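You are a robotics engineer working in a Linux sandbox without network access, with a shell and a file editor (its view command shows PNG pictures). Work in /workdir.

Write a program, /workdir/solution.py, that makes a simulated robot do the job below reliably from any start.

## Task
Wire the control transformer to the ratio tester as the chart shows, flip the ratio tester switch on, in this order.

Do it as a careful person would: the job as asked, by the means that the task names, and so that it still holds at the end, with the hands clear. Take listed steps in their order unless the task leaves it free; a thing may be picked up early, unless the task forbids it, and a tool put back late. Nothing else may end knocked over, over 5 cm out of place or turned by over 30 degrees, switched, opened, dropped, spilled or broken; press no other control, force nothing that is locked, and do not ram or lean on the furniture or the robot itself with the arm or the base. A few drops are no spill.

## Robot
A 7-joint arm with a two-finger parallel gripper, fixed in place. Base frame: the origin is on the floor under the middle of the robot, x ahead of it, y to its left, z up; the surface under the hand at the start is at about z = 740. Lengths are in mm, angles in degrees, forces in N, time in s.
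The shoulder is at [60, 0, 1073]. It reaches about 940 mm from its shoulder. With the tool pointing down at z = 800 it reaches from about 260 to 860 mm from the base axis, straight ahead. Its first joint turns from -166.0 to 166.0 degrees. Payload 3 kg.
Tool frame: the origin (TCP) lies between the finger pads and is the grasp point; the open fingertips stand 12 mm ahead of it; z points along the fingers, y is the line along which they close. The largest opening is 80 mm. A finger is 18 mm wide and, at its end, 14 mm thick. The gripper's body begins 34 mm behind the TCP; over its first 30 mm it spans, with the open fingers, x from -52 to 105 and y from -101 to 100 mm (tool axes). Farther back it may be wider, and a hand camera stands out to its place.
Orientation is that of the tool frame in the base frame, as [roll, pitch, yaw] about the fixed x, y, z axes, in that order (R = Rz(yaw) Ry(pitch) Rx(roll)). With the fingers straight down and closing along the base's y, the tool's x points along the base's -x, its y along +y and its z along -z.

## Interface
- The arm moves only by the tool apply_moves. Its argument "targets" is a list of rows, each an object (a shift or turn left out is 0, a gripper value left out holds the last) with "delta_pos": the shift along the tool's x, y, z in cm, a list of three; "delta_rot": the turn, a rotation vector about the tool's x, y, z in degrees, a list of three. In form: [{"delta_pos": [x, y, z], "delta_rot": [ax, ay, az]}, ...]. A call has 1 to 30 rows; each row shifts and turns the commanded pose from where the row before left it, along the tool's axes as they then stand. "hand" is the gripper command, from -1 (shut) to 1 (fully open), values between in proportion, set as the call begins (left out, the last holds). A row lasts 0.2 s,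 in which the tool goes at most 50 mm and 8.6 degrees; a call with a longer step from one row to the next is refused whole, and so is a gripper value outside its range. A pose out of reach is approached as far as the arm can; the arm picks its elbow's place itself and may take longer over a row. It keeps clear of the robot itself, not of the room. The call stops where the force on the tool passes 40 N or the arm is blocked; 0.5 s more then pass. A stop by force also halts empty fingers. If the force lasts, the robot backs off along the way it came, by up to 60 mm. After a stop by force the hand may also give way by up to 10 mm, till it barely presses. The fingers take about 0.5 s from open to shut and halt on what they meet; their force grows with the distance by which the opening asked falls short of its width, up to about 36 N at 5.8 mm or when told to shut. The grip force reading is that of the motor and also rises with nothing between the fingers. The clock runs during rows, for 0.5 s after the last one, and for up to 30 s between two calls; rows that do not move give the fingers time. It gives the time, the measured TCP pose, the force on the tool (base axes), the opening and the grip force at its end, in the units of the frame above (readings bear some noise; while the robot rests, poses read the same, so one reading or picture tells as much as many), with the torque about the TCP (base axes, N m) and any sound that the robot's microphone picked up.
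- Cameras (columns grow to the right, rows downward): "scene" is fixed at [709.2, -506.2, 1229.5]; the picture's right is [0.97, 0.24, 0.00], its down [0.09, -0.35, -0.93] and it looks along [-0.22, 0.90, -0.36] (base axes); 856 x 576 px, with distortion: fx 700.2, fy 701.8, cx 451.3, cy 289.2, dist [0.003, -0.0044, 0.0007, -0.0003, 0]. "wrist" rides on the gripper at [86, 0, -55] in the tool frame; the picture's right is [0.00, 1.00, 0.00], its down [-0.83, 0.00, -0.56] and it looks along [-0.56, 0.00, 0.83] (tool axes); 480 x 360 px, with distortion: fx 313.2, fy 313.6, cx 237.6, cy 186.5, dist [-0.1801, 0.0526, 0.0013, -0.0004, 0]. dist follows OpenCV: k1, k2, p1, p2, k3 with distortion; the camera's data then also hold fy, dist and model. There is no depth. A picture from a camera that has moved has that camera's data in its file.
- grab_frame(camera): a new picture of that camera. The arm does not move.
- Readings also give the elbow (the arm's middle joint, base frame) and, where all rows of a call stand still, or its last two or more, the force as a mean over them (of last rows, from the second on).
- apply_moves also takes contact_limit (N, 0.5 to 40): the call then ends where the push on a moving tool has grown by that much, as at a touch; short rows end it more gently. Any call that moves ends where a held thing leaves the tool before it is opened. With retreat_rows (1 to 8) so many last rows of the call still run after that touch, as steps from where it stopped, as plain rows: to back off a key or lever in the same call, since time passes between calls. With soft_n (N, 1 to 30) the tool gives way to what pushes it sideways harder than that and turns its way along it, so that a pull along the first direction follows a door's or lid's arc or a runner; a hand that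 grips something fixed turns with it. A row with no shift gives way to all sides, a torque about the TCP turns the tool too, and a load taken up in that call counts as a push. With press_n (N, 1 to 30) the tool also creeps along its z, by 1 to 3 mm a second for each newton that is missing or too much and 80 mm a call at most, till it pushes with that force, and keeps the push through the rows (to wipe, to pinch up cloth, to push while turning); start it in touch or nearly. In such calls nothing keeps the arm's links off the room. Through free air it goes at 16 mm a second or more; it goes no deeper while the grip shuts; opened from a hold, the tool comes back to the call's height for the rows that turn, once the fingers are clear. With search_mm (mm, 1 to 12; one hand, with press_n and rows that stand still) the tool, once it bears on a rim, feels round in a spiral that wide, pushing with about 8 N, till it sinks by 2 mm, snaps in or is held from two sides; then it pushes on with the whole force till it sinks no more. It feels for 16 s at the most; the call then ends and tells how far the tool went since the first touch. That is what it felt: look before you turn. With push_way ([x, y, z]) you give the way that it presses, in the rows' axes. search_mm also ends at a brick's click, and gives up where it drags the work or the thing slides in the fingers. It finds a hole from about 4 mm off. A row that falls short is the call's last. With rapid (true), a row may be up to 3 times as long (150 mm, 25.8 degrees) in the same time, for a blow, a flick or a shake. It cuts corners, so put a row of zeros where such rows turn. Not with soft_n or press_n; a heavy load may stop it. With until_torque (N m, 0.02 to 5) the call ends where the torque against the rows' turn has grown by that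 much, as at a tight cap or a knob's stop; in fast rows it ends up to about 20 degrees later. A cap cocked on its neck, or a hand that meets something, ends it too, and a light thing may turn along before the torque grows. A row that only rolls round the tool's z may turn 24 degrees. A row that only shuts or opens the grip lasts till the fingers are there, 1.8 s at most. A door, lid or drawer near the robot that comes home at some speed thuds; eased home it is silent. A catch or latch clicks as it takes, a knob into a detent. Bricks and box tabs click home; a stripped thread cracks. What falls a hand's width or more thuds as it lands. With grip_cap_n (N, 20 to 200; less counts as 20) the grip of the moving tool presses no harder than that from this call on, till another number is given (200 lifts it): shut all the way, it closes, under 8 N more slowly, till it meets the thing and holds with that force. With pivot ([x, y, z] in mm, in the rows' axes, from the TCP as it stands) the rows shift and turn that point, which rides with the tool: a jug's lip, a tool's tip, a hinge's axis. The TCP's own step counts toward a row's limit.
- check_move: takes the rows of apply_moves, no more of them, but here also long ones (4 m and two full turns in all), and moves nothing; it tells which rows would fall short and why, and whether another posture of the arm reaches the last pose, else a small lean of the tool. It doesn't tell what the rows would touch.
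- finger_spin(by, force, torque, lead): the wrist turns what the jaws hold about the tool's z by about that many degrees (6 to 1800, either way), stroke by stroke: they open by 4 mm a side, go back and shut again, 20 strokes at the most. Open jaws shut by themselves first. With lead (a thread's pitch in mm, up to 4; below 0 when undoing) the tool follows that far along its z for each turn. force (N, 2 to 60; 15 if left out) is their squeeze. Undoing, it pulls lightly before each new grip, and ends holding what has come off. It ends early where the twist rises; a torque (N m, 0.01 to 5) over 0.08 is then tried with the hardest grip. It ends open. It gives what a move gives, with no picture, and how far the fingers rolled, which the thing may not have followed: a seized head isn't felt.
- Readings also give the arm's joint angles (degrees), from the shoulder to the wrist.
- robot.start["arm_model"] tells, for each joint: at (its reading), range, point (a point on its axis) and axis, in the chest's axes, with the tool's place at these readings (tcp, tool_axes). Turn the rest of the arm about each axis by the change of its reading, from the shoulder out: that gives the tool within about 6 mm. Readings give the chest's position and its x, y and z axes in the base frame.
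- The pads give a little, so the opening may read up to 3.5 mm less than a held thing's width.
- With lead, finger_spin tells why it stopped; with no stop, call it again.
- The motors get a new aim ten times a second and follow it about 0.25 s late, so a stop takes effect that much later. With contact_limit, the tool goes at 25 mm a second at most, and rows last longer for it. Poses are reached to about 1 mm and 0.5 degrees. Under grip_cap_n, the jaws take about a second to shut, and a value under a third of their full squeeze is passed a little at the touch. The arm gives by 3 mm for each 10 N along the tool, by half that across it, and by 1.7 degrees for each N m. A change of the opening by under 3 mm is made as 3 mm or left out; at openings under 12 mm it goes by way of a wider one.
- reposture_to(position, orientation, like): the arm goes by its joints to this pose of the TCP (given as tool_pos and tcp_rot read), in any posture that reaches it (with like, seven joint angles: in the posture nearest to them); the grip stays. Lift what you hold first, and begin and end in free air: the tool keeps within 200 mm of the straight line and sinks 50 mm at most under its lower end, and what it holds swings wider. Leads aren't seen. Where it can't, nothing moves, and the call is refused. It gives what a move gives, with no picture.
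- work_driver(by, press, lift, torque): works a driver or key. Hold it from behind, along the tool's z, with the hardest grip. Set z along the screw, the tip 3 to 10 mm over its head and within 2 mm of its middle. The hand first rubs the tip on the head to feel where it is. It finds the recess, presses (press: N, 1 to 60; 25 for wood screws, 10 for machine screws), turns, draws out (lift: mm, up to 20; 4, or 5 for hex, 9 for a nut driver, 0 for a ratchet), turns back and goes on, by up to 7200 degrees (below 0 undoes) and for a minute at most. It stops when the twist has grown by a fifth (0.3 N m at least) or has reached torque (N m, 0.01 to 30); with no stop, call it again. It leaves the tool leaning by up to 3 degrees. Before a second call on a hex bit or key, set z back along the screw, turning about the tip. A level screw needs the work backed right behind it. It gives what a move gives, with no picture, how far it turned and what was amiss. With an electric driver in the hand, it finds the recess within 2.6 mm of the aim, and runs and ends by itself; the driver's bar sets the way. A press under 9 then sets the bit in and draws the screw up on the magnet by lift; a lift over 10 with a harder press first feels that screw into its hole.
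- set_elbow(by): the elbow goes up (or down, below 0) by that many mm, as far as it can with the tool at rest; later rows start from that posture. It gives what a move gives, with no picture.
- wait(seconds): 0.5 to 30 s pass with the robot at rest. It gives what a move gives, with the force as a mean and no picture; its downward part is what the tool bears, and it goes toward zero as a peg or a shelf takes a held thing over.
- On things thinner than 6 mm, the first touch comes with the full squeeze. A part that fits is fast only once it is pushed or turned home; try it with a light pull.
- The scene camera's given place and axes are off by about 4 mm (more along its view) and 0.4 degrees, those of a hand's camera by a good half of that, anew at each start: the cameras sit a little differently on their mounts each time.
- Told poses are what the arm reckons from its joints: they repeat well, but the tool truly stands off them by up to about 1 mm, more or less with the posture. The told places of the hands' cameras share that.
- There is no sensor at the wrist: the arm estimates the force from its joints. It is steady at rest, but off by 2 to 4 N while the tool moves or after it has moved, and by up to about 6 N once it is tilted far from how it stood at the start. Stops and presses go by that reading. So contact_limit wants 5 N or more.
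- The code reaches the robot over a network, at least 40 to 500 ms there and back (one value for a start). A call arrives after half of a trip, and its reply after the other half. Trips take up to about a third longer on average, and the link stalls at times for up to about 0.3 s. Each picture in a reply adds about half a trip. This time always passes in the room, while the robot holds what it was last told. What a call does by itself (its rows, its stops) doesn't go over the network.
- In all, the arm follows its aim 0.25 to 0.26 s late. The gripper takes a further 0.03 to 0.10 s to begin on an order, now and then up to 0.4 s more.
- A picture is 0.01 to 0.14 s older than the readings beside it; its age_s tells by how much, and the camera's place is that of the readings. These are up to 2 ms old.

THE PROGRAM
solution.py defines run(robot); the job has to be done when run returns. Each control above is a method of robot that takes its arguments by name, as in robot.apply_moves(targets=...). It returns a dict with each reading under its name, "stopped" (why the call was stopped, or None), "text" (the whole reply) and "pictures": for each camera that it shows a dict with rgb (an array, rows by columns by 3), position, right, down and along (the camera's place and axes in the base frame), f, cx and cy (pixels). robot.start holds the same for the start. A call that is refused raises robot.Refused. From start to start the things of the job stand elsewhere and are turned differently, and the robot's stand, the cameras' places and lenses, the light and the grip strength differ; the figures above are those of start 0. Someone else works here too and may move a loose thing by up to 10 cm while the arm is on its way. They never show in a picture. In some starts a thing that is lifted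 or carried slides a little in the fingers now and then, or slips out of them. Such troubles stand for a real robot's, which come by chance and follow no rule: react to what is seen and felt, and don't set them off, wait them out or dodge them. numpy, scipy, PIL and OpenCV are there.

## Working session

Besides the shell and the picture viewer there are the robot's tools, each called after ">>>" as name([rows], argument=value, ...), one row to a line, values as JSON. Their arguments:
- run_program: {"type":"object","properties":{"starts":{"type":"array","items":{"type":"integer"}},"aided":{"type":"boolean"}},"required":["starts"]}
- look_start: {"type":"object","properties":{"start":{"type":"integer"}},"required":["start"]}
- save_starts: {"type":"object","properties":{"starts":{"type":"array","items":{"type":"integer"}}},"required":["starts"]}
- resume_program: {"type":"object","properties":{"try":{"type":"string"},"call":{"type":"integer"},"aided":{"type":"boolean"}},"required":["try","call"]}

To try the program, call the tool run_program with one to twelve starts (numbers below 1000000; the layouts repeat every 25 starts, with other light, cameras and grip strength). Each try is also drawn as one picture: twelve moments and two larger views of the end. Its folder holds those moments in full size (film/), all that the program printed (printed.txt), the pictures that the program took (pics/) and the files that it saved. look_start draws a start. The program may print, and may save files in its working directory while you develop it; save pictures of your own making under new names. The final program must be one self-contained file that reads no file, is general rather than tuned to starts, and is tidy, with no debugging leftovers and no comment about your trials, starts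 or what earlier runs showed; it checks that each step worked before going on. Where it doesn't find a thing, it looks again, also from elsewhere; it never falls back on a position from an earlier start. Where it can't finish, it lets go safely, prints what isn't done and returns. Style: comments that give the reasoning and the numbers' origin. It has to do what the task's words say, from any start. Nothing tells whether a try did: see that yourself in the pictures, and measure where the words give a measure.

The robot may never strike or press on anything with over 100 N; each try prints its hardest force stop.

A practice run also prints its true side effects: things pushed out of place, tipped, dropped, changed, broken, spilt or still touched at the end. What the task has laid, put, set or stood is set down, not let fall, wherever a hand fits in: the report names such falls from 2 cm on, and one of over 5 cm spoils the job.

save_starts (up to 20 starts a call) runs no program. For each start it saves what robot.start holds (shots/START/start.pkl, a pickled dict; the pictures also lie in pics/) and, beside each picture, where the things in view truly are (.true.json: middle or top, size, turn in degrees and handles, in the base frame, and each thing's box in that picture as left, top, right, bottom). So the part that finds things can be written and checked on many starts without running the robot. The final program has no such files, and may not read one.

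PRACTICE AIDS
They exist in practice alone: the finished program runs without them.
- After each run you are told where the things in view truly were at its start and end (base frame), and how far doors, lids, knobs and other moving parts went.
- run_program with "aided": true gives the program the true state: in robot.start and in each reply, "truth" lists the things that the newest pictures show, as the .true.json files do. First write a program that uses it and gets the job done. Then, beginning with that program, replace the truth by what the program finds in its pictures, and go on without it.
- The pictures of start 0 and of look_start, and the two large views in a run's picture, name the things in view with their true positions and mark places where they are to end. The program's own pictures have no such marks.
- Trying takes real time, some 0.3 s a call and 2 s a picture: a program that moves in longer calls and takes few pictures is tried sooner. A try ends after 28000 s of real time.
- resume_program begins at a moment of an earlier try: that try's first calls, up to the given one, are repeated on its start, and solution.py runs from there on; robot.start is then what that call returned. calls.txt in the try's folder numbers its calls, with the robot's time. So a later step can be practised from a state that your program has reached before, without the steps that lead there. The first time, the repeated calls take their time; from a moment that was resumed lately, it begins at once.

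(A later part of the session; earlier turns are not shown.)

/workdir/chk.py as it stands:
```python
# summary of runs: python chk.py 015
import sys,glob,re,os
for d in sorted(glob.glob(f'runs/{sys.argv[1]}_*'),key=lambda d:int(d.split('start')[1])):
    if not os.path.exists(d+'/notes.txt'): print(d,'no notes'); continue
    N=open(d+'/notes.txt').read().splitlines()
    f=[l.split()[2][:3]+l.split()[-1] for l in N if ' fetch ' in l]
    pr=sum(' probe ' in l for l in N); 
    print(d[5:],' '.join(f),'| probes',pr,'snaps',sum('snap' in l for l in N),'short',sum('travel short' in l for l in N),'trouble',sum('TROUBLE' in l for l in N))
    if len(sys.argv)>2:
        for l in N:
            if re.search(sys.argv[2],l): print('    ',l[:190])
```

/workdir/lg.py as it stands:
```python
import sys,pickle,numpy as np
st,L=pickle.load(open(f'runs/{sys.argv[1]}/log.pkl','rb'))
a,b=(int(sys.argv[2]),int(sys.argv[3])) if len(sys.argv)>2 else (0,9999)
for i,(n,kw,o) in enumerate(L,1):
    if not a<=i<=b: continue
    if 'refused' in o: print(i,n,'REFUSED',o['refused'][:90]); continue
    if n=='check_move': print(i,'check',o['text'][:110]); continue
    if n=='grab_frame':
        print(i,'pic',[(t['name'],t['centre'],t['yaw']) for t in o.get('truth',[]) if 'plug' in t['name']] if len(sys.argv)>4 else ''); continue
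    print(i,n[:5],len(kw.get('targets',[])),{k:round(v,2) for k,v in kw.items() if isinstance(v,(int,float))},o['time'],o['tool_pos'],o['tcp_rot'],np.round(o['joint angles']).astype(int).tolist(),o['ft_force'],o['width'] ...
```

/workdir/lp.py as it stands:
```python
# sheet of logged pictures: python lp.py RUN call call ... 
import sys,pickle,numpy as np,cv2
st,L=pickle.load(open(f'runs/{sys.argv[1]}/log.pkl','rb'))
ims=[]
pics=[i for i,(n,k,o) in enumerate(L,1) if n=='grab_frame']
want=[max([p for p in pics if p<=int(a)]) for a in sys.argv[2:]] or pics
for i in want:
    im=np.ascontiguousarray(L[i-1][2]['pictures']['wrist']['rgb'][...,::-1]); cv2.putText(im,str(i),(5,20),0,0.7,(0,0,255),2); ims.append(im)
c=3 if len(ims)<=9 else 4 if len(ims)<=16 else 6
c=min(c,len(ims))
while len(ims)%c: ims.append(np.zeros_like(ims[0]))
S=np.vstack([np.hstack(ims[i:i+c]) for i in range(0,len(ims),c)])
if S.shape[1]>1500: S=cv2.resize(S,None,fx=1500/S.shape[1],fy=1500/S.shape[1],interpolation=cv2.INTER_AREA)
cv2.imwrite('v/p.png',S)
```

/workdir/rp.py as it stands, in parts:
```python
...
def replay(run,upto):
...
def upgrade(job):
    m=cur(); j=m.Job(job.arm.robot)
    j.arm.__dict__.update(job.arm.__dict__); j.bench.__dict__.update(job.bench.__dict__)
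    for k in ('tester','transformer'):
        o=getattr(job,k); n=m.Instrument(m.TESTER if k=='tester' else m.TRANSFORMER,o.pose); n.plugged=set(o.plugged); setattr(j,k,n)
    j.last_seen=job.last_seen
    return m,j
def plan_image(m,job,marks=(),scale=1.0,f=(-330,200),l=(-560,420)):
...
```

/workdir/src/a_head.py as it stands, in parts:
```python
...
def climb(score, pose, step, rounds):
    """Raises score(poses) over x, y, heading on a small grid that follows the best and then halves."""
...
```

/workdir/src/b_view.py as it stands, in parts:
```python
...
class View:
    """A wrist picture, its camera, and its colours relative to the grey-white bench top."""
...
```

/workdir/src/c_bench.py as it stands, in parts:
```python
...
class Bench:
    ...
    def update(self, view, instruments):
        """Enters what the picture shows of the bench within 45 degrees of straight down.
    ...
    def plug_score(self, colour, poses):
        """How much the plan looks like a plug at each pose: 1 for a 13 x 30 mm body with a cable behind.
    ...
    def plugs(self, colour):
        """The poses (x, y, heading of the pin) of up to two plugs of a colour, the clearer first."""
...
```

```bash
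cd /workdir && python chk.py 016; cat runs/016_start3/notes.txt | cut -c1-200 | grep -v -E "push|probe" | tail -60; ls runs/016_start3
```

```text
016_start1 blu0 blu0 red0 red0 bla0 bla0 yel0 yel0 | probes 8 snaps 8 short 0 trouble 0
016_start2 red0 red1 red0 blu1 blu1 blu0 blu0 yel0 yel0 bla0 bla1 bla0 | probes 8 snaps 8 short 0 trouble 0
016_start3 blu1 blu0 blu1 blu1 blu1 blu1 blu1 blu1 blu1 blu1 blu1 blu1 blu1 blu1 blu1 blu0 red0 red0 bla1 bla0 bla2 yel0 yel0 | probes 7 snaps 7 short 0 trouble 8
016_start4 blu0 blu1 blu0 red0 red0 yel0 yel0 bla0 bla0 | probes 8 snaps 8 short 0 trouble 0
016_start7 blu1 blu0 blu0 bla0 bla0 red0 red0 yel0 yel1 yel1 yel1 yel1 yel1 yel1 yel1 yel1 yel1 yel1 yel1 yel1 yel1 yel1 yel1 yel1 yel1 yel1 yel1 yel1 yel1 yel1 yel1 yel1 yel1 yel1 yel1 yel1 yel1 yel1 yel1 yel1 yel1 yel1 yel1 yel1 yel1 yel1 yel1 yel1 yel1 yel1 yel1 yel1 yel1 yel1 yel1 yel1 yel1 yel1 yel1 yel1 yel1 yel1 yel1 yel1 yel1 yel1 yel1 yel1 yel1 yel1 yel1 yel1 | probes 7 snaps 7 short 0 trouble 8
016_start8 red0 red0 blu1 blu0 blu2 blu2 blu2 blu0 yel0 yel0 bla0 bla0 | probes 8 snaps 8 short 0 trouble 0
016_start9 red0 red0 blu0 blu1 blu0 yel0 yel0 bla0 bla0 | probes 8 snaps 8 short 0 trouble 0
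016_start20 red0 red0 blu0 blu1 blu0 bla0 bla0 yel0 yel0 | probes 8 snaps 8 short 0 trouble 0
[377|406s] pinched P([530.2 464.  757. ] h230 t0 r0) 12.10
[400|424s] fetch blue [529.5 464.5  51. ] 1
[404|433s] down [-0.3 -0.1 -0.3] [1.0, 0.7, 0.5]
[405|434s] pinched P([529.5 464.5 757. ] h231 t0 r0) 12.10
[423|449s] fetch blue [529.2 465.2  51. ] 1
[427|459s] down [-0.  -0.1 -0.4] [1.4, 0.4, 0.8]
[428|460s] pinched P([529.2 465.2 757. ] h231 t0 r0) 12.10
[445|476s] fetch blue [499.5 465.2  56. ] 0
[449|480s] down [-0.1  0.3 -0.9] [0.2, 1.0, 0.0]
[452|482s] nose [ 0.7 -0.3] 0.86 12.20
[455|507s] nose [-0.3  0.3] 0.85 12.20
[455|507s] sockets 0 V 845.00 {'0 V': (array([-0.7,  0.7]), 0.76), '230 V': (array([-0.8,  0.7]), 0.72), '24 V': (array([-0.7,  0.7]), 0.76), '12 V': (array([-0.7,  0.7]), 0.75), 'N': (array([-0.8,  0
[455|507s] roll 0 5.00
[476|528s] fetch red [ 515.5 -189.8    4. ] 0
[480|532s] down [ 0.4 -0.4  0.3] [0.3, 0.5, -0.9]
[483|534s] nose [ 0.8 -0.6] 0.85 12.20
[486|548s] nose [-0.2  0.3] 0.86 12.20
[486|548s] sockets 230 V 845.00 {'230 V': (array([-0.4,  0.5]), 0.75), 'N': (array([-0.5,  0.4]), 0.75)}
[486|548s] roll 0 5.00
[507|569s] fetch red [ 520. -236.  316.] 0
[511|573s] down [0.5 0.1 0.3] [0.6, -0.5, 1.0]
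[514|575s] nose [1.8 0.2] 0.86 12.40
[517|601s] nose [-0.5 -0.4] 0.86 12.20
[517|601s] sockets H1 845.00 {'H2': (array([-0.4, -0. ]), 0.57), 'H1': (array([-0.4,  0.1]), 0.56), 'X1': (array([-0.5, -0.1]), 0.49)}
[517|601s] roll 0 5.00
[547|631s] straightened 600 -45 [33.1, 13.7, 2.9, 113.0, -0.6, 53.3, -134.5]
[551|634s] fetch black [494.2 323.   70. ] 1
[555|642s] down [ 0.1 -0.1 -0. ] [1.1, 0.1, 0.9]
[556|643s] pinched P([494.2 323.  759.8] h280 t28 r0) 12.10
[576|669s] straightened 600 -45 [33.6, 13.7, 1.8, 113.1, -0.4, 53.1, -134.7]
[580|674s] fetch black [437.5 288.   59. ] 0
[584|679s] down [-0.1  0.   0.2] [0.3, 0.4, -0.1]
[587|680s] nose [1.6 0.3] 0.81 12.20
[590|686s] nose [-1.  -0.4] 0.86 12.20
[590|686s] sockets H2 845.00 {'X1': (array([-0.6, -0. ]), 0.52), 'H2': (array([-0.5,  0. ]), 0.56)}
[590|686s] roll 0 5.00
[612|708s] fetch black [544.8 303.   66. ] 2
[622|708s] pull P([503.4 194.8 755.1] h401 t28 r0) P([329.3 312.2 755.1] h341 t28 r0) [427.2 250.3 -26.8]
[625|714s] down [ 0.4  0.3 -0. ] [1.2, 1.8, 1.3]
[626|715s] pinched cable 1.60
[627|722s] TROUBLE the hand was stopped (stopped in row 7: the force on the tool changed by as much as was asked; the commanded pose now lies on the row's line, as far along as the tool got) move<carr
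[630|725s] TROUBLE the hand was stopped (short of its aim) move<let_go<put_away<work [418 254 885] [ -59   61   89  154 -108   66  -81] [15.3, -1.4, -7.4]
[707|793s] TROUBLE the black plug could not be taken fetch<connect<work<run [511 284 890] [ -56   82   85  140 -115   66 -115] [0.5, 2.4, 1.7]
[785|862s] TROUBLE the black plug could not be taken fetch<connect<work<run [511 285 889] [ -56   82   85  140 -116   66 -115] [-0.9, 2.0, 0.9]
[798|878s] fetch yellow [ 642.  -309.8  331. ] 0
[802|882s] down [ 0.6  0.8 -0.6] [0.3, 0.1, 0.6]
[805|884s] nose [ 0.3 -0.7] 0.86 12.20
[808|903s] nose [-0.   0.4] 0.86 12.20
[808|903s] sockets 24 V 845.00 {'24 V': (array([-0.6,  0.1]), 0.74), '12 V': (array([-0.6,  0.1]), 0.74)}
[808|903s] roll 0 5.00
[828|923s] fetch yellow [ 616.2 -352.8  323. ] 0
[832|927s] down [-0.3 -1.1 -0.2] [1.0, -0.2, 0.9]
[835|928s] nose [ 0.9 -0.7] 0.86 12.20
[838|960s] nose [0.1 0.5] 0.85 12.20
[838|960s] sockets X1 845.00 {'X1': (array([-0.2,  0.1]), 0.51)}
[838|960s] roll 0 5.00
[924|1033s] TROUBLE the black plug could not be taken fetch<connect<work<run [511 284 890] [ -56   79   84  140 -115   64 -113] [-0.4, 0.8, 1.1]
[1002|1102s] TROUBLE the black plug could not be taken fetch<connect<work<run [511 284 889] [ -56   82   85  140 -116   66 -114] [0.6, 0.0, 0.6]
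[1083|1177s] TROUBLE the black plug could not be taken fetch<connect<work<run [511 285 889] [ -56   81   85  140 -115   65 -114] [0.7, 0.6, 0.9]
[1083|1177s] end
calls.txt
film
film.png
log.pkl
notes.txt
pics
printed.txt
solution.py
```

```bash
cd /workdir && cat runs/016_start7/notes.txt | cut -c1-200 | grep -v -E "push|probe" | head -90
```

```text
[9|12s] instruments [435.4 541.   45.2] [523.4 344.3  16. ]
[24|34s] fetch blue [337.2 546.8  43. ] 1
[28|44s] down [-0.4  0.  -0.1] [-1.7, 2.0, 2.9]
[29|45s] pinched P([337.2 546.8 757. ] h223 t0 r0) 11.90
[47|67s] fetch blue [309.2 498.   45. ] 0
[51|74s] down [-0.5 -0.6 -0.5] [-1.2, 0.4, 0.8]
[54|76s] nose [1.  0.2] 0.84 12.20
[57|85s] nose [0.2 0. ] 0.85 12.20
[57|85s] sockets X2 845.00 {'X2': (array([-0.5,  0.5]), 0.51), 'X1': (array([-0.6,  0.5]), 0.51), 'H2': (array([-0.6,  0.4]), 0.51)}
[57|85s] roll -15 5.00
[77|109s] fetch blue [305.  583.2  69. ] 0
[81|115s] down [-0.1 -0.1 -0.2] [-0.6, 2.2, 3.6]
[84|118s] nose [ 1.2 -0.2] 0.84 12.20
[87|138s] nose [0.3 0.5] 0.85 12.20
[87|138s] sockets 0 V 845.00 {'230 V': (array([-0.7,  0.6]), 0.74), '12 V': (array([-0.5,  0.1]), 0.76), '24 V': (array([-0.4, -0.3]), 0.71), '0 V': (array([-0.6,  0.4]), 0.76), 'N': (array([-0.7,  0.
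[87|138s] roll 0 5.00
[106|162s] fetch black [156.2 682.2  58. ] 0
[110|168s] down [ 0.3  0.7 -0.4] [-1.4, 0.0, 0.3]
[113|171s] nose [1.  0.3] 0.85 12.20
[116|186s] nose [-0.1  0.1] 0.86 12.20
[116|186s] sockets H2 845.00 {'H1': (array([-0.5,  0.6]), 0.51), 'X1': (array([-0.4,  0.4]), 0.5), 'H2': (array([-0.5,  0.5]), 0.55)}
[116|186s] roll 0 5.00
[137|212s] fetch black [118. 708. 106.] 0
[141|217s] down [-0.6 -0.2 -0.4] [-1.8, 2.3, 1.7]
[144|220s] nose [ 0.1 -0.3] 0.86 12.20
[147|244s] nose [1.2 0.3] 0.85 11.90
[147|244s] sockets N 845.00 {'230 V': (array([-0.7,  0.4]), 0.76), '12 V': (array([-0.5, -0.1]), 0.72), 'N': (array([-0.6,  0.2]), 0.76)}
[147|244s] roll 0 5.00
[169|273s] fetch red [708.2 196.5  78. ] 0
[173|280s] down [ 0.4 -0.5 -0.1] [-1.6, 1.5, 2.0]
[176|282s] nose [2.4 0. ] 0.85 12.20
[179|309s] nose [-0.1 -0.2] 0.87 12.20
[179|309s] sockets 230 V 845.00 {'230 V': (array([-0.3,  0. ]), 0.77)}
[179|309s] roll 0 5.00
[200|336s] fetch red [715.8 223.2  -6. ] 0
[204|342s] down [ 0.2 -0.4  0.5] [-0.3, 1.9, 1.4]
[207|345s] nose [ 0.7 -0.1] 0.86 12.20
[210|378s] nose [-0.7 -0. ] 0.86 12.20
[210|378s] sockets H1 845.00 {'H1': (array([-0.4,  0.4]), 0.51), 'X1': (array([-0.3, -0.1]), 0.47)}
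[210|378s] roll 0 5.00
[238|410s] fetch yellow [579.5 164.5 329. ] 0
[242|417s] down [-0.3 -0.6  0.2] [-2.5, 0.1, 3.1]
[245|420s] nose [-0.9  0.1] 0.86 12.20
[248|432s] nose [-0.2 -0.1] 0.86 12.20
[248|432s] sockets 24 V 845.00 {'12 V': (array([-0.7,  0.1]), 0.73), '24 V': (array([-0.8,  0.2]), 0.76)}
[248|432s] roll 0 5.00
[270|458s] fetch yellow [571.5 229.2 336. ] 1
[275|471s] down [ 1.1 -0.3  0.4] [-0.9, 0.9, 1.8]
[276|472s] pinched P([571.5 229.2 759.8] h501 t28 r0) 11.90
[296|501s] fetch yellow [555.  217.2 310. ] 1
[301|515s] down [ 0.2 -0.7 -0.2] [-2.2, 0.9, 2.9]
[302|516s] pinched P([555.  217.2 758.9] h490 t15 r0) 11.90
[324|552s] straightened 600 -45 [21.8, 13.7, 1.8, 113.0, -0.6, 53.3, -134.8]
[328|556s] fetch yellow [543.  205.5 305. ] 1
[333|570s] down [ 0.  -0.2 -0.1] [-2.7, 0.9, 3.6]
[334|571s] pinched P([543.  205.5 758.9] h485 t15 r0) 11.90
[361|600s] fetch yellow [540.2 203.5 305. ] 1
[366|614s] down [-0.2 -0.1  0.1] [-2.5, 0.5, 3.0]
[367|615s] pinched P([540.2 203.5 758.9] h485 t15 r0) 11.90
[394|645s] fetch yellow [526.8 191.8 300. ] 1
[399|658s] down [ 0.2  0.2 -0.4] [-1.1, 0.1, 2.1]
[400|660s] pinched P([526.8 191.8 757. ] h480 t0 r0) 11.90
[427|689s] fetch yellow [530.2 193.  302. ] 1
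[432|703s] down [-0.2  0.6 -0.1] [-1.1, 0.3, 2.0]
[433|704s] pinched P([530.2 193.  757. ] h482 t0 r0) 11.90
[460|734s] fetch yellow [527.5 190.2 301. ] 1
[465|747s] down [ 0.3  0.4 -0.3] [-1.1, -0.4, 2.1]
[466|748s] pinched P([527.5 190.2 757. ] h481 t0 r0) 11.90
[493|778s] fetch yellow [527.2 189.  301. ] 1
[498|791s] down [ 0.1 -0.2 -0.4] [-1.5, 1.1, 2.6]
[499|792s] pinched P([527.2 189.  757. ] h481 t0 r0) 11.90
[506|805s] TROUBLE the yellow plug could not be taken fetch<connect<work<run [605 118 890] [ 84  62 -80 120  69  68   3] [-2.6, 0.8, 0.5]
[529|825s] fetch yellow [528. 190. 302.] 1
[534|839s] down [-0.3  0.2 -0.1] [-2.9, 0.8, 2.5]
[535|840s] pinched P([528. 190. 757.] h482 t0 r0) 11.90
[562|870s] fetch yellow [526.5 188.8 300. ] 1
[567|883s] down [ 0.6 -0.4  0.1] [-1.6, 0.0, 2.5]
[568|884s] pinched P([526.5 188.8 757. ] h480 t0 r0) 11.90
[595|914s] fetch yellow [525.8 187.8 300. ] 1
[600|928s] down [-0.  -0.2  0.5] [-2.8, -0.7, 2.4]
[601|929s] pinched P([525.8 187.8 757. ] h480 t0 r0) 11.90
[628|958s] fetch yellow [526.5 187.8 300. ] 1
[633|972s] down [ 0.9 -0.1  0.2] [-3.7, -0.3, 2.5]
[634|973s] pinched P([526.5 187.8 757. ] h480 t0 r0) 11.90
[661|1002s] fetch yellow [529.8 190.  303. ] 1
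[666|1016s] down [-0.5  0.7  0. ] [-1.8, 1.3, 1.7]
[667|1017s] pinched P([529.8 190.  757. ] h483 t0 r0) 11.90
[694|1047s] fetch yellow [530. 190. 303.] 1
[699|1061s] down [-0.4 -0.3 -0.1] [-3.0, 0.0, 2.2]
[700|1062s] pinched P([530. 190. 757.] h483 t0 r0) 11.90
```

```bash
cd /workdir && grep -v -E "push|probe" runs/016_start3/notes.txt | cut -c1-200 | head -40; python lg.py 016_start3 375 402 | cut -c1-220
```

```text
[9|9s] instruments [589.8 225.1   0.1] [578.2 -41.3  -7.4]
[27|30s] fetch blue [587.5 354.5   6. ] 1
[31|36s] down [-0.3  0.4 -0.1] [3.3, 0.2, 0.3]
[32|37s] pinched P([587.5 354.5 759.8] h-39 t28 r0) 12.20
[51|55s] fetch blue [468.  282.2 341. ] 0
[55|59s] down [ 0.2 -0.  -0.6] [1.3, 0.0, 1.9]
[58|61s] nose [0.7 0. ] 0.84 12.20
[61|70s] nose [-0.5 -0.2] 0.84 12.20
[61|70s] sockets X2 845.00 {'X2': (array([-0.7, -0. ]), 0.56), 'H2': (array([-0.6, -0.1]), 0.54), 'X1': (array([-0.6, -0.1]), 0.54)}
[61|70s] roll 0 5.00
[87|93s] fetch blue [584.8 404.8  11. ] 1
[91|98s] down [ 0.2  0.2 -0.2] [1.4, -0.5, 1.8]
[92|99s] pinched P([584.8 404.8 759.8] h-4 t28 r0) 12.10
[115|116s] fetch blue [592.  464.5  28. ] 1
[119|126s] down [ 0.2 -0.2  0.6] [2.0, 1.4, -0.4]
[120|127s] pinched P([592.  464.5 757. ] h208 t0 r0) 12.10
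[143|148s] fetch blue [559.2 464.5  34. ] 1
[147|158s] down [-1.   0.5 -0.8] [1.9, 0.2, 0.7]
[148|159s] pinched P([559.2 464.5 757. ] h214 t0 r0) 12.20
[171|180s] fetch blue [529.8 466.   41. ] 1
[175|189s] down [ 0.5  0.5 -0.1] [2.2, 0.7, 0.2]
[176|190s] pinched P([529.8 466.  757. ] h221 t0 r0) 12.10
[199|211s] fetch blue [529.5 465.   43. ] 1
[203|221s] down [-0.5  0.  -0.6] [1.2, 0.4, 0.7]
[204|222s] pinched P([529.5 465.  757. ] h223 t0 r0) 12.10
[227|241s] fetch blue [529.  465.2  45. ] 1
[231|251s] down [ 0.2 -0.9  0.8] [0.9, 0.2, 0.1]
[232|252s] pinched P([529.  465.2 757. ] h225 t0 r0) 12.10
[255|271s] fetch blue [529.2 465.8  46. ] 1
[259|280s] down [ 0.5 -0.2  0.2] [0.6, 1.0, -0.2]
[260|281s] pinched P([529.2 465.8 757. ] h226 t0 r0) 12.10
[283|299s] fetch blue [530.  464.8  47. ] 1
[287|309s] down [-0.1  0.4 -0.3] [1.3, 0.5, 1.2]
[288|310s] pinched P([530.  464.8 757. ] h227 t0 r0) 12.10
[295|316s] TROUBLE the blue plug could not be taken fetch<connect<work<run [528 465 889] [ 48  31  -3 101   2  47  -3] [0.9, 1.3, 0.3]
[316|337s] fetch blue [529.2 465.5  48. ] 1
[320|346s] down [0.2 0.  0.1] [-0.1, 0.4, -0.7]
[321|347s] pinched P([529.2 465.5 757. ] h228 t0 r0) 12.10
[344|365s] fetch blue [528.8 465.   49. ] 1
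[348|374s] down [ 0.5 -0.4  0.6] [1.3, 1.4, 0.9]
375 apply 3 {} 403.2 [530.6, 464.3, 770.7] [-179.9, -0.1, -129.9] [87, 61, -50, 95, 57, 52, -36] [0.4, -0.5, 0.1] 23.9  
376 apply 4 {'contact_limit': 8} 404.6 [530.3, 464.2, 757.5] [180.0, -0.1, -129.9] [86, 62, -48, 95, 58, 51, -37] [0.4, 0.4, -0.9] 23.9  
377 apply 1 {'hand': -1.0} 405.6 [530.3, 464.3, 757.6] [180.0, -0.1, -129.9] [86, 62, -48, 95, 58, 51, -37] [0.2, 0.4, -0.7] 12.1  
378 check every row is in reach
379 check every row is in reach
380 apply 2 {'contact_limit': 14.0} 407.8 [529.4, 464.8, 788.3] [180.0, -0.1, -129.9] [87, 59, -50, 96, 55, 53, -36] [1.2, 0.2, 0.4] 12.1  
381 apply 1 {} 408.6 [529.4, 465.5, 766.6] [180.0, 0.0, -129.9] [87, 62, -49, 95, 58, 52, -36] [-0.3, 0.3, 0.2] 12.1  
382 apply 3 {'contact_limit': 6} 409.8 [529.5, 464.8, 757.9] [180.0, -0.1, -129.9] [86, 62, -48, 95, 58, 51, -36] [-0.2, -0.6, 0.1] 12.1  
383 apply 1 {'hand': -0.4} 410.8 [528.8, 465.7, 758.1] [180.0, -0.1, -129.9] [86, 62, -48, 95, 58, 51, -36] [0.0, -0.6, -0.2] 24.1  
384 apply 4 {} 412.1 [528.3, 465.4, 890.5] [180.0, 0.0, -129.9] [93, 51, -59, 98, 49, 61, -33] [0.3, 0.2, 0.3] 24.1  
385 check every row is in reach
386 apply 26 {'hand': 1.0} 418.0 [494.7, 435.4, 1029.9] [-179.9, -30.1, 39.7] [92, 7, -46, 131, 5, 15, -178] [0.3, 1.8, -0.5] 79.9  
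387 pic 
388 check every row is in reach
389 check every row is in reach
390 check every row is in reach
391 check every row is in reach
392 check every row is in reach
393 check every row is in reach
394 apply 6 {'hand': 1.0} 420.9 [456.7, 260.9, 1029.9] [-180.0, -30.4, 27.8] [74, -24, -45, 153, -52, 20, -136] [0.2, 0.4, 0.9] 79.9  
395 pic 
396 check every row is in reach
397 apply 7 {'hand': 1.0} 424.2 [499.2, 430.9, 890.3] [-180.0, -29.9, 49.7] [41, 22, 7, 131, 26, -3, -209] [-1.3, 0.8, 2.1] 79.9  
398 pic 
399 check every row is in reach
400 check every row is in reach
401 check every row is in reach
402 apply 27 {'hand': -0.4} 430.8 [529.5, 463.6, 889.2] [-180.0, 0.1, -129.2] [92, 50, -58, 99, 49, 60, -34] [1.6, 0.8, -0.5] 23.9  
```

```bash
cd /workdir && python lg.py 016_start7 427 461 | cut -c1-220; python lp.py 016_start7 270 296 328 361 394 427
```

```text
427 check every row is in reach
428 check every row is in reach
429 apply 30 {'hand': -0.4} 697.1 [520.7, 191.2, 890.2] [-179.8, -6.8, 176.9] [98, 53, -81, 128, 61, 69, -16] [-2.7, 1.2, 1.3] 23.5  
430 apply 8 {'hand': -0.4} 699.6 [530.4, 193.0, 889.8] [-180.0, 0.3, 121.9] [102, 61, -84, 130, 70, 67, 36] [-2.1, 1.5, 1.6] 23.5  
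431 apply 3 {} 701.1 [530.7, 193.0, 770.9] [180.0, 0.2, 122.1] [94, 68, -68, 127, 84, 60, 32] [-3.2, -0.1, 2.6] 23.5  
432 apply 4 {'contact_limit': 8} 702.7 [530.0, 193.6, 756.9] [180.0, 0.2, 122.1] [93, 69, -66, 126, 85, 58, 31] [-1.1, 0.3, 2.0] 23.5  
433 apply 1 {'hand': -1.0} 703.9 [530.0, 193.6, 756.9] [-180.0, 0.2, 122.2] [93, 69, -66, 126, 85, 58, 31] [-1.4, 0.1, 2.2] 11.9  
434 check every row is in reach
435 check every row is in reach
436 apply 5 {'contact_limit': 14.0} 711.0 [606.0, 118.0, 787.1] [180.0, -0.2, 146.7] [78, 69, -69, 118, 79, 62, 1] [-2.9, -0.8, 1.5] 11.9  
437 apply 1 {} 712.0 [605.8, 117.6, 764.8] [179.9, -0.2, 147.2] [77, 71, -67, 117, 82, 61, 0] [-3.2, 0.8, 3.5] 11.9  
438 apply 3 {'contact_limit': 6} 713.5 [606.1, 117.2, 758.6] [180.0, -0.3, 147.2] [77, 71, -66, 116, 82, 61, -1] [-3.9, 1.1, 5.5] 11.9  
439 apply 1 {'hand': -0.4} 714.7 [605.9, 117.1, 757.4] [180.0, -0.2, 147.2] [77, 71, -66, 116, 82, 61, -1] [-3.1, 0.7, 2.3] 24.1  
440 apply 4 {} 716.3 [605.1, 116.7, 890.1] [180.0, -0.2, 147.2] [84, 63, -81, 120, 70, 70, 3] [-2.7, 1.1, 0.9] 24.1  
441 check every row is in reach
442 apply 30 {'hand': 1.0} 723.9 [565.5, 112.3, 1015.8] [179.7, -27.1, -13.3] [125, 24, -108, 145, 24, 20, -167] [-0.1, -1.4, 1.7] 80.0  
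443 apply 3 {'hand': 1.0} 725.4 [561.9, 111.0, 1029.9] [-179.6, -30.0, 6.8] [145, 17, -128, 148, 31, 14, -196] [-1.8, -0.8, 0.5] 80.0  
444 pic 
445 check every row is in reach
446 check every row is in reach
447 check would fall short: row 3, 4 (row 3: joint 1, 7 at its end (1 is at the shoulder); short by 70.0 mm and 9.0 degr
448 check would fall short: row 3, 4 (row 3: joint 1, 7 at its end (1 is at the shoulder); short by 110.0 mm and 12.0 de
449 check would fall short: row 2, 3, 4 (row 2: joint 1, 7 at its end (1 is at the shoulder); short by 20.0 mm and 3.0 d
450 check would fall short: row 2, 3, 4 (row 2: joint 1, 7 at its end (1 is at the shoulder); short by 33.0 mm and 4.0 d
451 check would fall short: row 2, 3, 4 (row 2: joint 1, 7 at its end (1 is at the shoulder); short by 48.0 mm and 5.0 d
452 check would fall short: row 2, 3, 4, 5 (row 2: joint 1, 7 at its end (1 is at the shoulder); short by 13.0 mm and 2.
453 check would fall short: row 2, 3, 4, 5 (row 2: joint 1, 7 at its end (1 is at the shoulder); short by 28.0 mm and 2.
454 check would fall short: row 2, 3, 4, 5 (row 2: joint 1, 7 at its end (1 is at the shoulder); short by 40.0 mm and 3.
455 check would fall short: row 2, 3, 4, 5 (row 2: joint 1, 7 at its end (1 is at the shoulder); short by 46.0 mm and 3.
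456 check would fall short: row 2, 3, 4, 5 (row 2: joint 1, 7 at its end (1 is at the shoulder); short by 61.0 mm and 4.
457 check every row is in reach
458 apply 6 {'hand': 1.0} 733.6 [484.9, 177.4, 889.9] [179.8, -29.9, 17.0] [74, 8, -52, 161, -11, -16, -162] [-1.8, 1.1, 1.6] 80.0  
459 pic 
460 check every row is in reach
461 check every row is in reach
```

View /workdir/v/p.png

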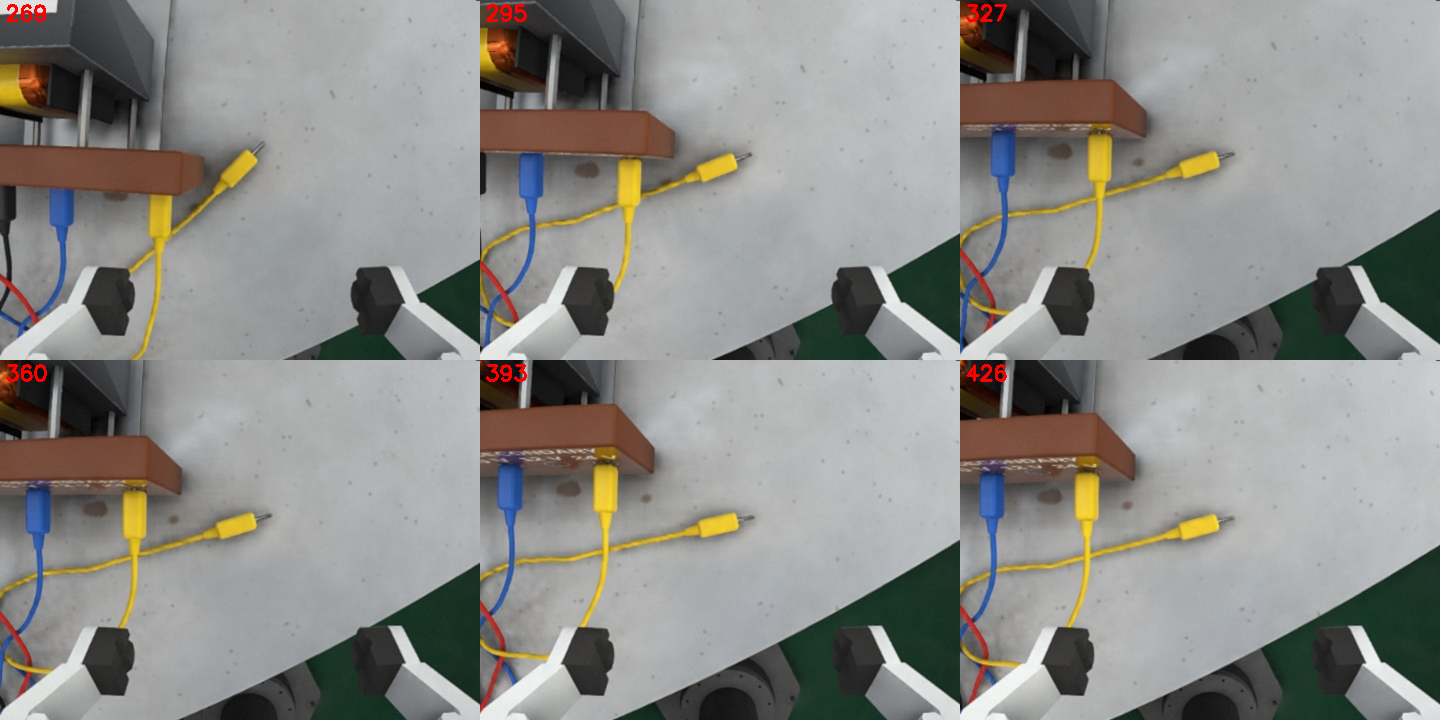

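```bash
cd /workdir && python lp.py 016_start3 87 115 143 171 199 398 445 551 580 612 640 660
```

```text
(no output)
```

View /workdir/v/p.png

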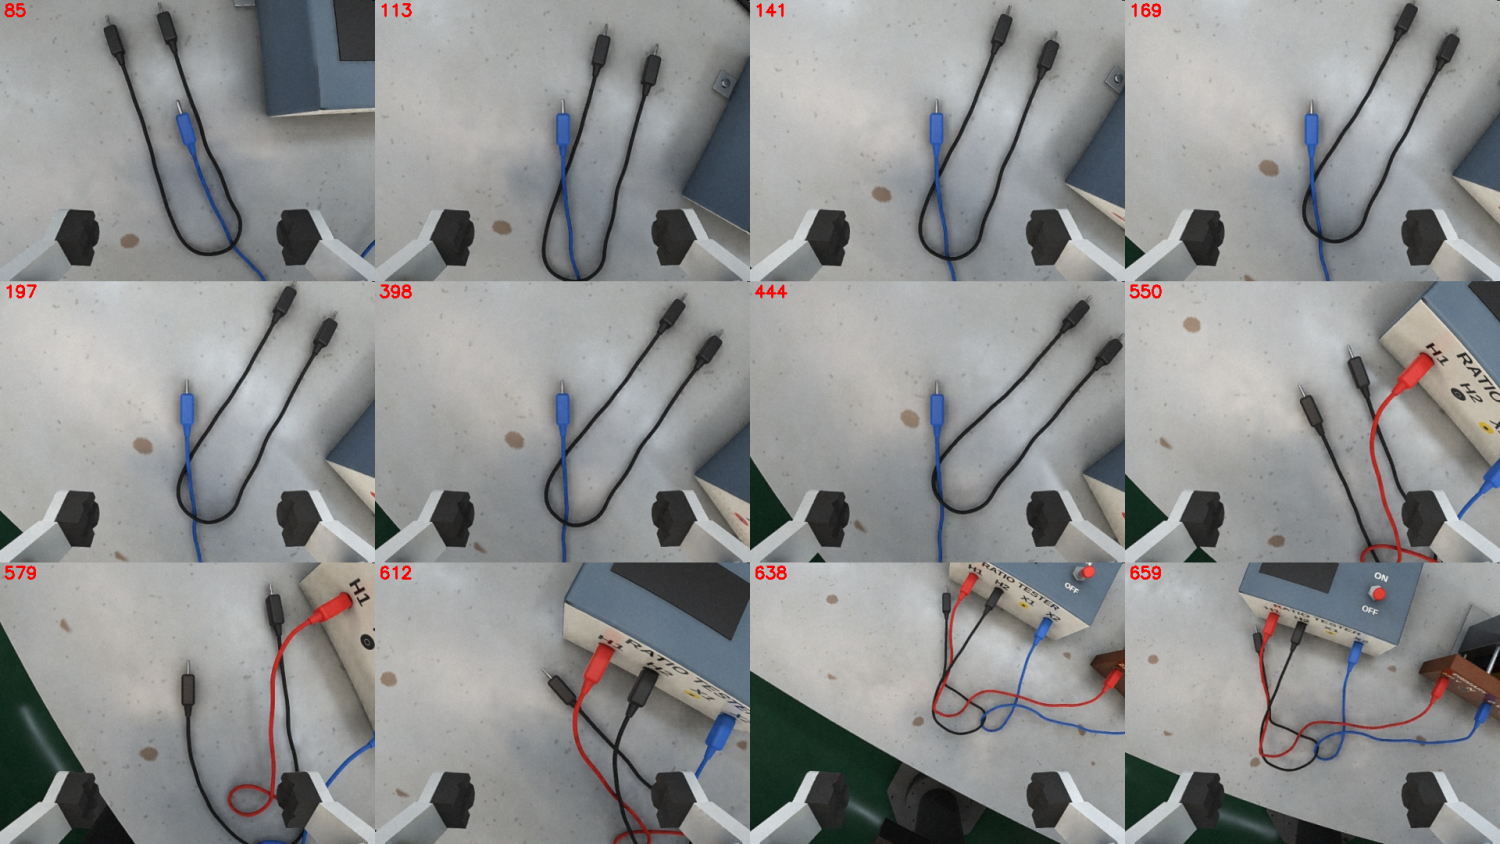

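View /workdir/runs/016_start3/film.png

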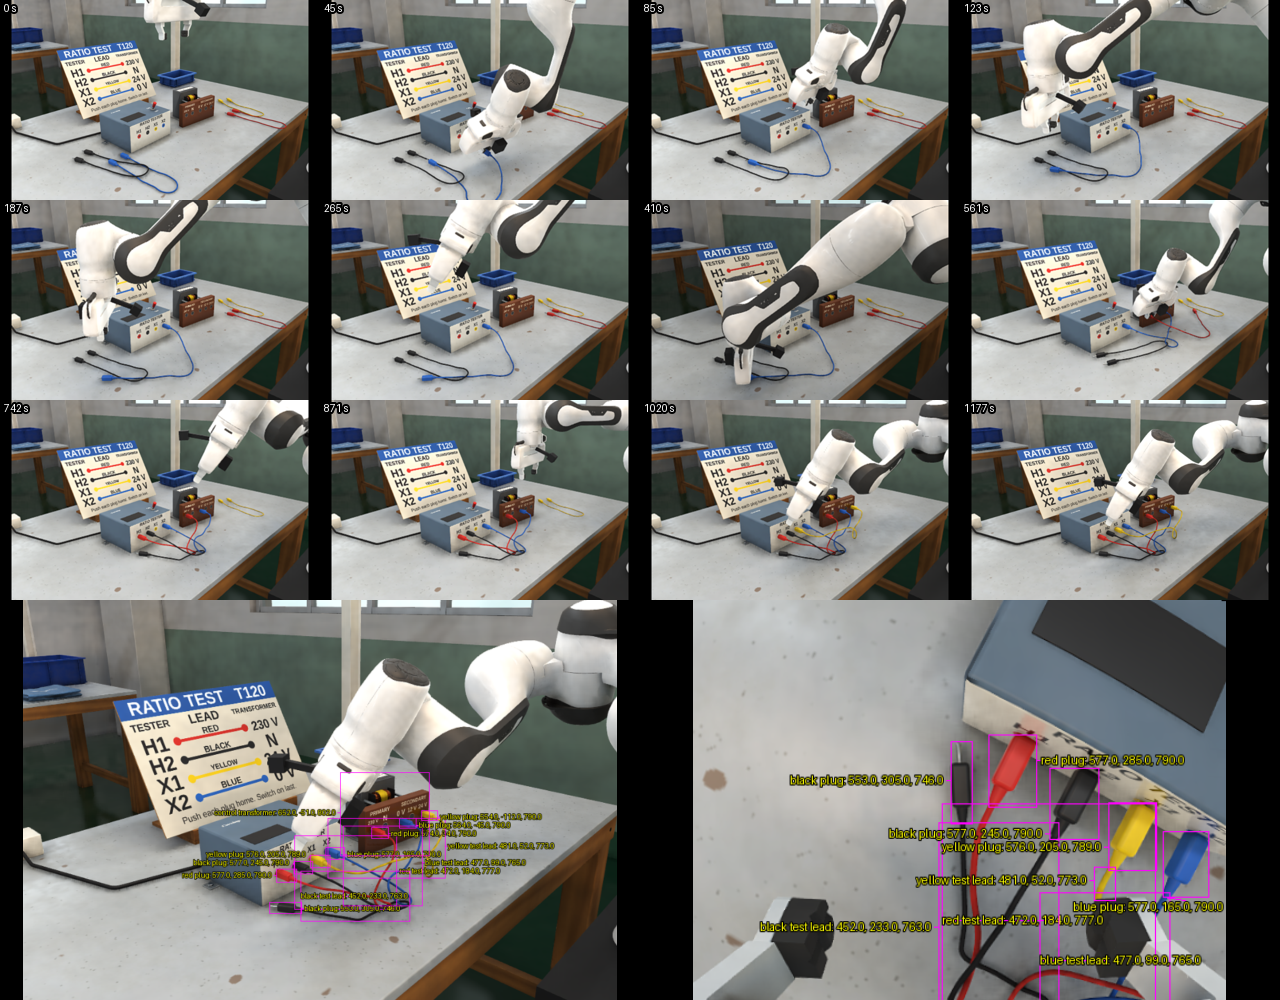

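```bash
cd /workdir && python lg.py 016_start3 612 665 | cut -c1-200; cat t20.py
```

```text
612 pic 
613 check every row is in reach
614 check every row is in reach
615 check every row is in reach
616 check every row is in reach
617 check every row is in reach
618 check every row is in reach
619 check every row is in reach
620 check every row is in reach
621 check every row is in reach
622 check every row is in reach
623 apply 4 {'hand': -0.55} 711.6 [503.3, 194.9, 889.5] [-179.9, -28.0, 40.9] [-67, 45, 76, 145, -96, 24, -135] [-0.1, 1.4, 0.9] 17.6  
624 apply 4 {} 712.9 [503.0, 195.0, 769.1] [-179.9, -28.1, 40.8] [-55, 61, 58, 137, -123, 28, -121] [1.1, 1.6, 1.6] 17.6  
625 apply 4 {'contact_limit': 8} 714.3 [503.8, 195.1, 755.1] [-179.9, -28.1, 40.8] [-54, 63, 57, 135, -125, 28, -120] [1.2, 1.8, 1.3] 17.6  
626 apply 1 {'hand': -1.0} 715.3 [503.8, 195.1, 755.1] [-179.9, -28.1, 40.8] [-54, 63, 57, 135, -125, 28, -120] [1.1, 1.6, 1.0] 1.6  
627 apply 10 {'contact_limit': 14.0} 721.5 [411.9, 257.7, 767.4] [-180.0, -28.4, 7.2] [-47, 67, 68, 149, -128, 64, -72] [3.8, 0.7, 1.2] 1.6 stopped in row 7: the force on the tool changed by as much a
628 apply 1 {'hand': -0.4} 722.5 [413.4, 256.8, 767.5] [179.9, -28.5, 7.2] [-47, 67, 68, 149, -129, 64, -72] [6.8, -1.2, 1.6] 23.0  
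629 apply 4 {} 723.8 [418.6, 254.6, 885.4] [179.2, -28.7, 7.1] [-59, 62, 90, 154, -109, 66, -81] [15.5, -1.5, -7.6] 23.0  
630 apply 1 {} 724.6 [418.6, 254.5, 885.7] [179.1, -28.8, 7.1] [-59, 61, 90, 154, -109, 66, -81] [15.3, -1.4, -7.4] 23.0  
631 apply 1 {'hand': -0.18} 726.0 [418.8, 254.4, 885.2] [178.9, -28.9, 7.1] [-59, 61, 90, 154, -109, 66, -81] [2.9, 0.8, 0.3] 32.4  
632 apply 1 {} 726.8 [417.3, 254.4, 890.6] [179.4, -28.6, 7.4] [-60, 61, 91, 155, -108, 66, -82] [1.3, 1.5, 1.1] 32.6  
633 apply 30 {'hand': 1.0} 733.4 [524.8, -32.7, 970.1] [179.9, -0.6, 172.8] [-96, 56, 99, 136, -59, 72, 45] [0.8, 1.2, 0.9] 79.9  
634 pic 
635 check every row is in reach
636 apply 30 {'hand': 1.0} 740.4 [400.2, 203.8, 1024.8] [-179.8, -27.2, 9.5] [-77, 78, 117, 160, -87, 81, -102] [0.7, 0.8, 0.6] 79.9  
637 apply 3 {'hand': 1.0} 741.6 [388.1, 228.5, 1030.6] [-179.8, -29.9, 29.5] [-77, 83, 115, 162, -90, 75, -120] [1.9, 1.3, 0.5] 79.9  
638 pic 
639 check every row is in reach
640 apply 4 {'hand': 1.0} 743.9 [465.4, 187.7, 1029.6] [-179.8, -29.7, 19.5] [-79, 82, 110, 154, -93, 76, -120] [-0.3, 1.3, 2.7] 79.9  
641 pic 
642 check every row is in reach
643 apply 6 {'hand': 1.0} 746.4 [509.9, 284.6, 889.7] [-180.0, -29.8, 27.0] [-56, 81, 85, 141, -115, 66, -115] [0.8, 0.6, 0.3] 79.9  
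644 pic 
645 check every row is in reach
646 apply 5 {'hand': 1.0} 748.4 [509.7, 284.6, 1030.0] [-180.0, -29.7, 27.0] [-58, 78, 105, 139, -96, 74, -121] [-0.3, 1.2, 0.4] 79.9  
647 pic 
648 check every row is in reach
649 apply 4 {'hand': 1.0} 750.5 [465.2, 187.5, 1030.1] [180.0, -30.4, 19.4] [-79, 82, 110, 154, -94, 76, -120] [0.8, 1.6, 1.2] 79.9  
650 pic 
651 check every row is in reach
652 apply 6 {'hand': 1.0} 752.9 [510.9, 284.1, 888.9] [179.8, -29.7, 27.1] [-56, 82, 85, 140, -116, 67, -116] [-0.3, 0.1, 0.9] 79.9  
653 pic 
654 check every row is in reach
655 apply 5 {'hand': 1.0} 754.9 [510.9, 284.9, 1030.1] [179.9, -29.7, 27.0] [-58, 79, 105, 139, -97, 75, -121] [2.0, 0.4, 1.1] 79.9  
656 pic 
657 check every row is in reach
658 apply 4 {'hand': 1.0} 757.1 [465.4, 187.8, 1029.3] [-179.6, -30.2, 18.9] [-79, 82, 110, 154, -94, 75, -119] [0.7, 0.3, 1.2] 79.9  
659 pic 
660 check every row is in reach
661 apply 6 {'hand': 1.0} 759.7 [511.7, 284.3, 889.9] [-180.0, -30.0, 26.6] [-56, 82, 85, 140, -116, 66, -115] [0.1, 0.1, 1.9] 79.9  
662 pic 
663 check every row is in reach
664 apply 5 {'hand': 1.0} 761.7 [511.9, 284.3, 1030.3] [-179.9, -30.1, 26.7] [-58, 78, 104, 139, -97, 74, -121] [1.1, 0.4, 0.6] 79.9  
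665 pic 
from rp import *
ims=[]
for run,n,col in (('015_start4',47,'blue'),('015_start3',96,'blue'),('015_start3',464,'blue'),('015_start7',206,'red'),('014_start20',226,'blue')):
    m,job,L=replay(run,n); pickle.dump(1,open('/dev/null','wb'))
    m,j=upgrade(job); plug=j.bench.plugs(col)[0]
    cable=j.bench.cable(col,m.at_height(plug,0)-20*m.way(plug[2]),plug[2]+180); marks=[(p[:2],(0,160,0)) for p in cable]
    out=[]
    for i in range(3,len(cable),3):
        s=cable[i]; g=j.pinch_pose(s,0.3)
        pl=j.pulls(col,g,np.vstack([cable[i::-1],plug])) if g else []
        out.append((i,int(j.bench.on_bench(s)[0]),round(j.bench.clutter(col,s,np.arange(-13,14,2),np.arange(-27,28,2)),2),g is not None,len(pl)))
        marks+=[(p[3],(255,0,255)) for p in pl]
    print(run,n,plug,len(cable),out)
    ims.append(plan_image(m,j,marks,0.7))
ims.append(0*ims[0])
cv2.imwrite('v/p.png',np.vstack([np.hstack(ims[i:i+2]) for i in (0,2,4)]))
```

```bash
cd /workdir && cat > t21.py <<'EOF'
from rp import *
ims=[]
for n in (612,641,644):
    m,job,L=replay('016_start3',n)
    # the stop comes at the next call, after the plan's update
    m,j=upgrade(job); pl=j.bench.plugs('black'); print(n,pl,[j.bench.plug_score('black',p[None]) for p in pl])
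    ims.append(plan_image(m,j,[(p,(255,0,255)) for p in pl],2,f=(-200,40),l=(-100,150)))
m,job,L=replay('016_start3',643)
m,j=upgrade(job)
o=L[643][2]; j.arm.reading=L[642][2]
v=m.View(o['pictures']['wrist'],j.arm.tool,80,j.arm.mount_error,j.arm.white)
j.bench.update(v,j.instruments)
p=np.array([553,305,15.]); print(m.climb(lambda near:j.bench.plug_score('black',near),p,np.array([2.,2,8]),3))
ims[2]=plan_image(m,j,[],2,f=(-200,40),l=(-100,150))
im=np.hstack(ims); pic=cv2.resize(o['pictures']['wrist']['rgb'][...,::-1],None,fx=2,fy=2)
out=np.zeros((im.shape[0]+720,max(im.shape[1],960),3),np.uint8); out[:im.shape[0],:im.shape[1]]=im; out[im.shape[0]:,:960]=pic
cv2.imwrite('v/p.png',out)
EOF
time python t21.py
```

```text
612 [array([544.8, 303. ,  66. ])] [array([0.8], dtype=float32)]
641 [array([552.2, 306.2,  27. ])] [array([0.6], dtype=float32)]
644 [] []
(array([552., 305.,  29.]), 0.8373845219612122)
real	1m48.907s
user	1m47.226s
sys	0m2.620s
```

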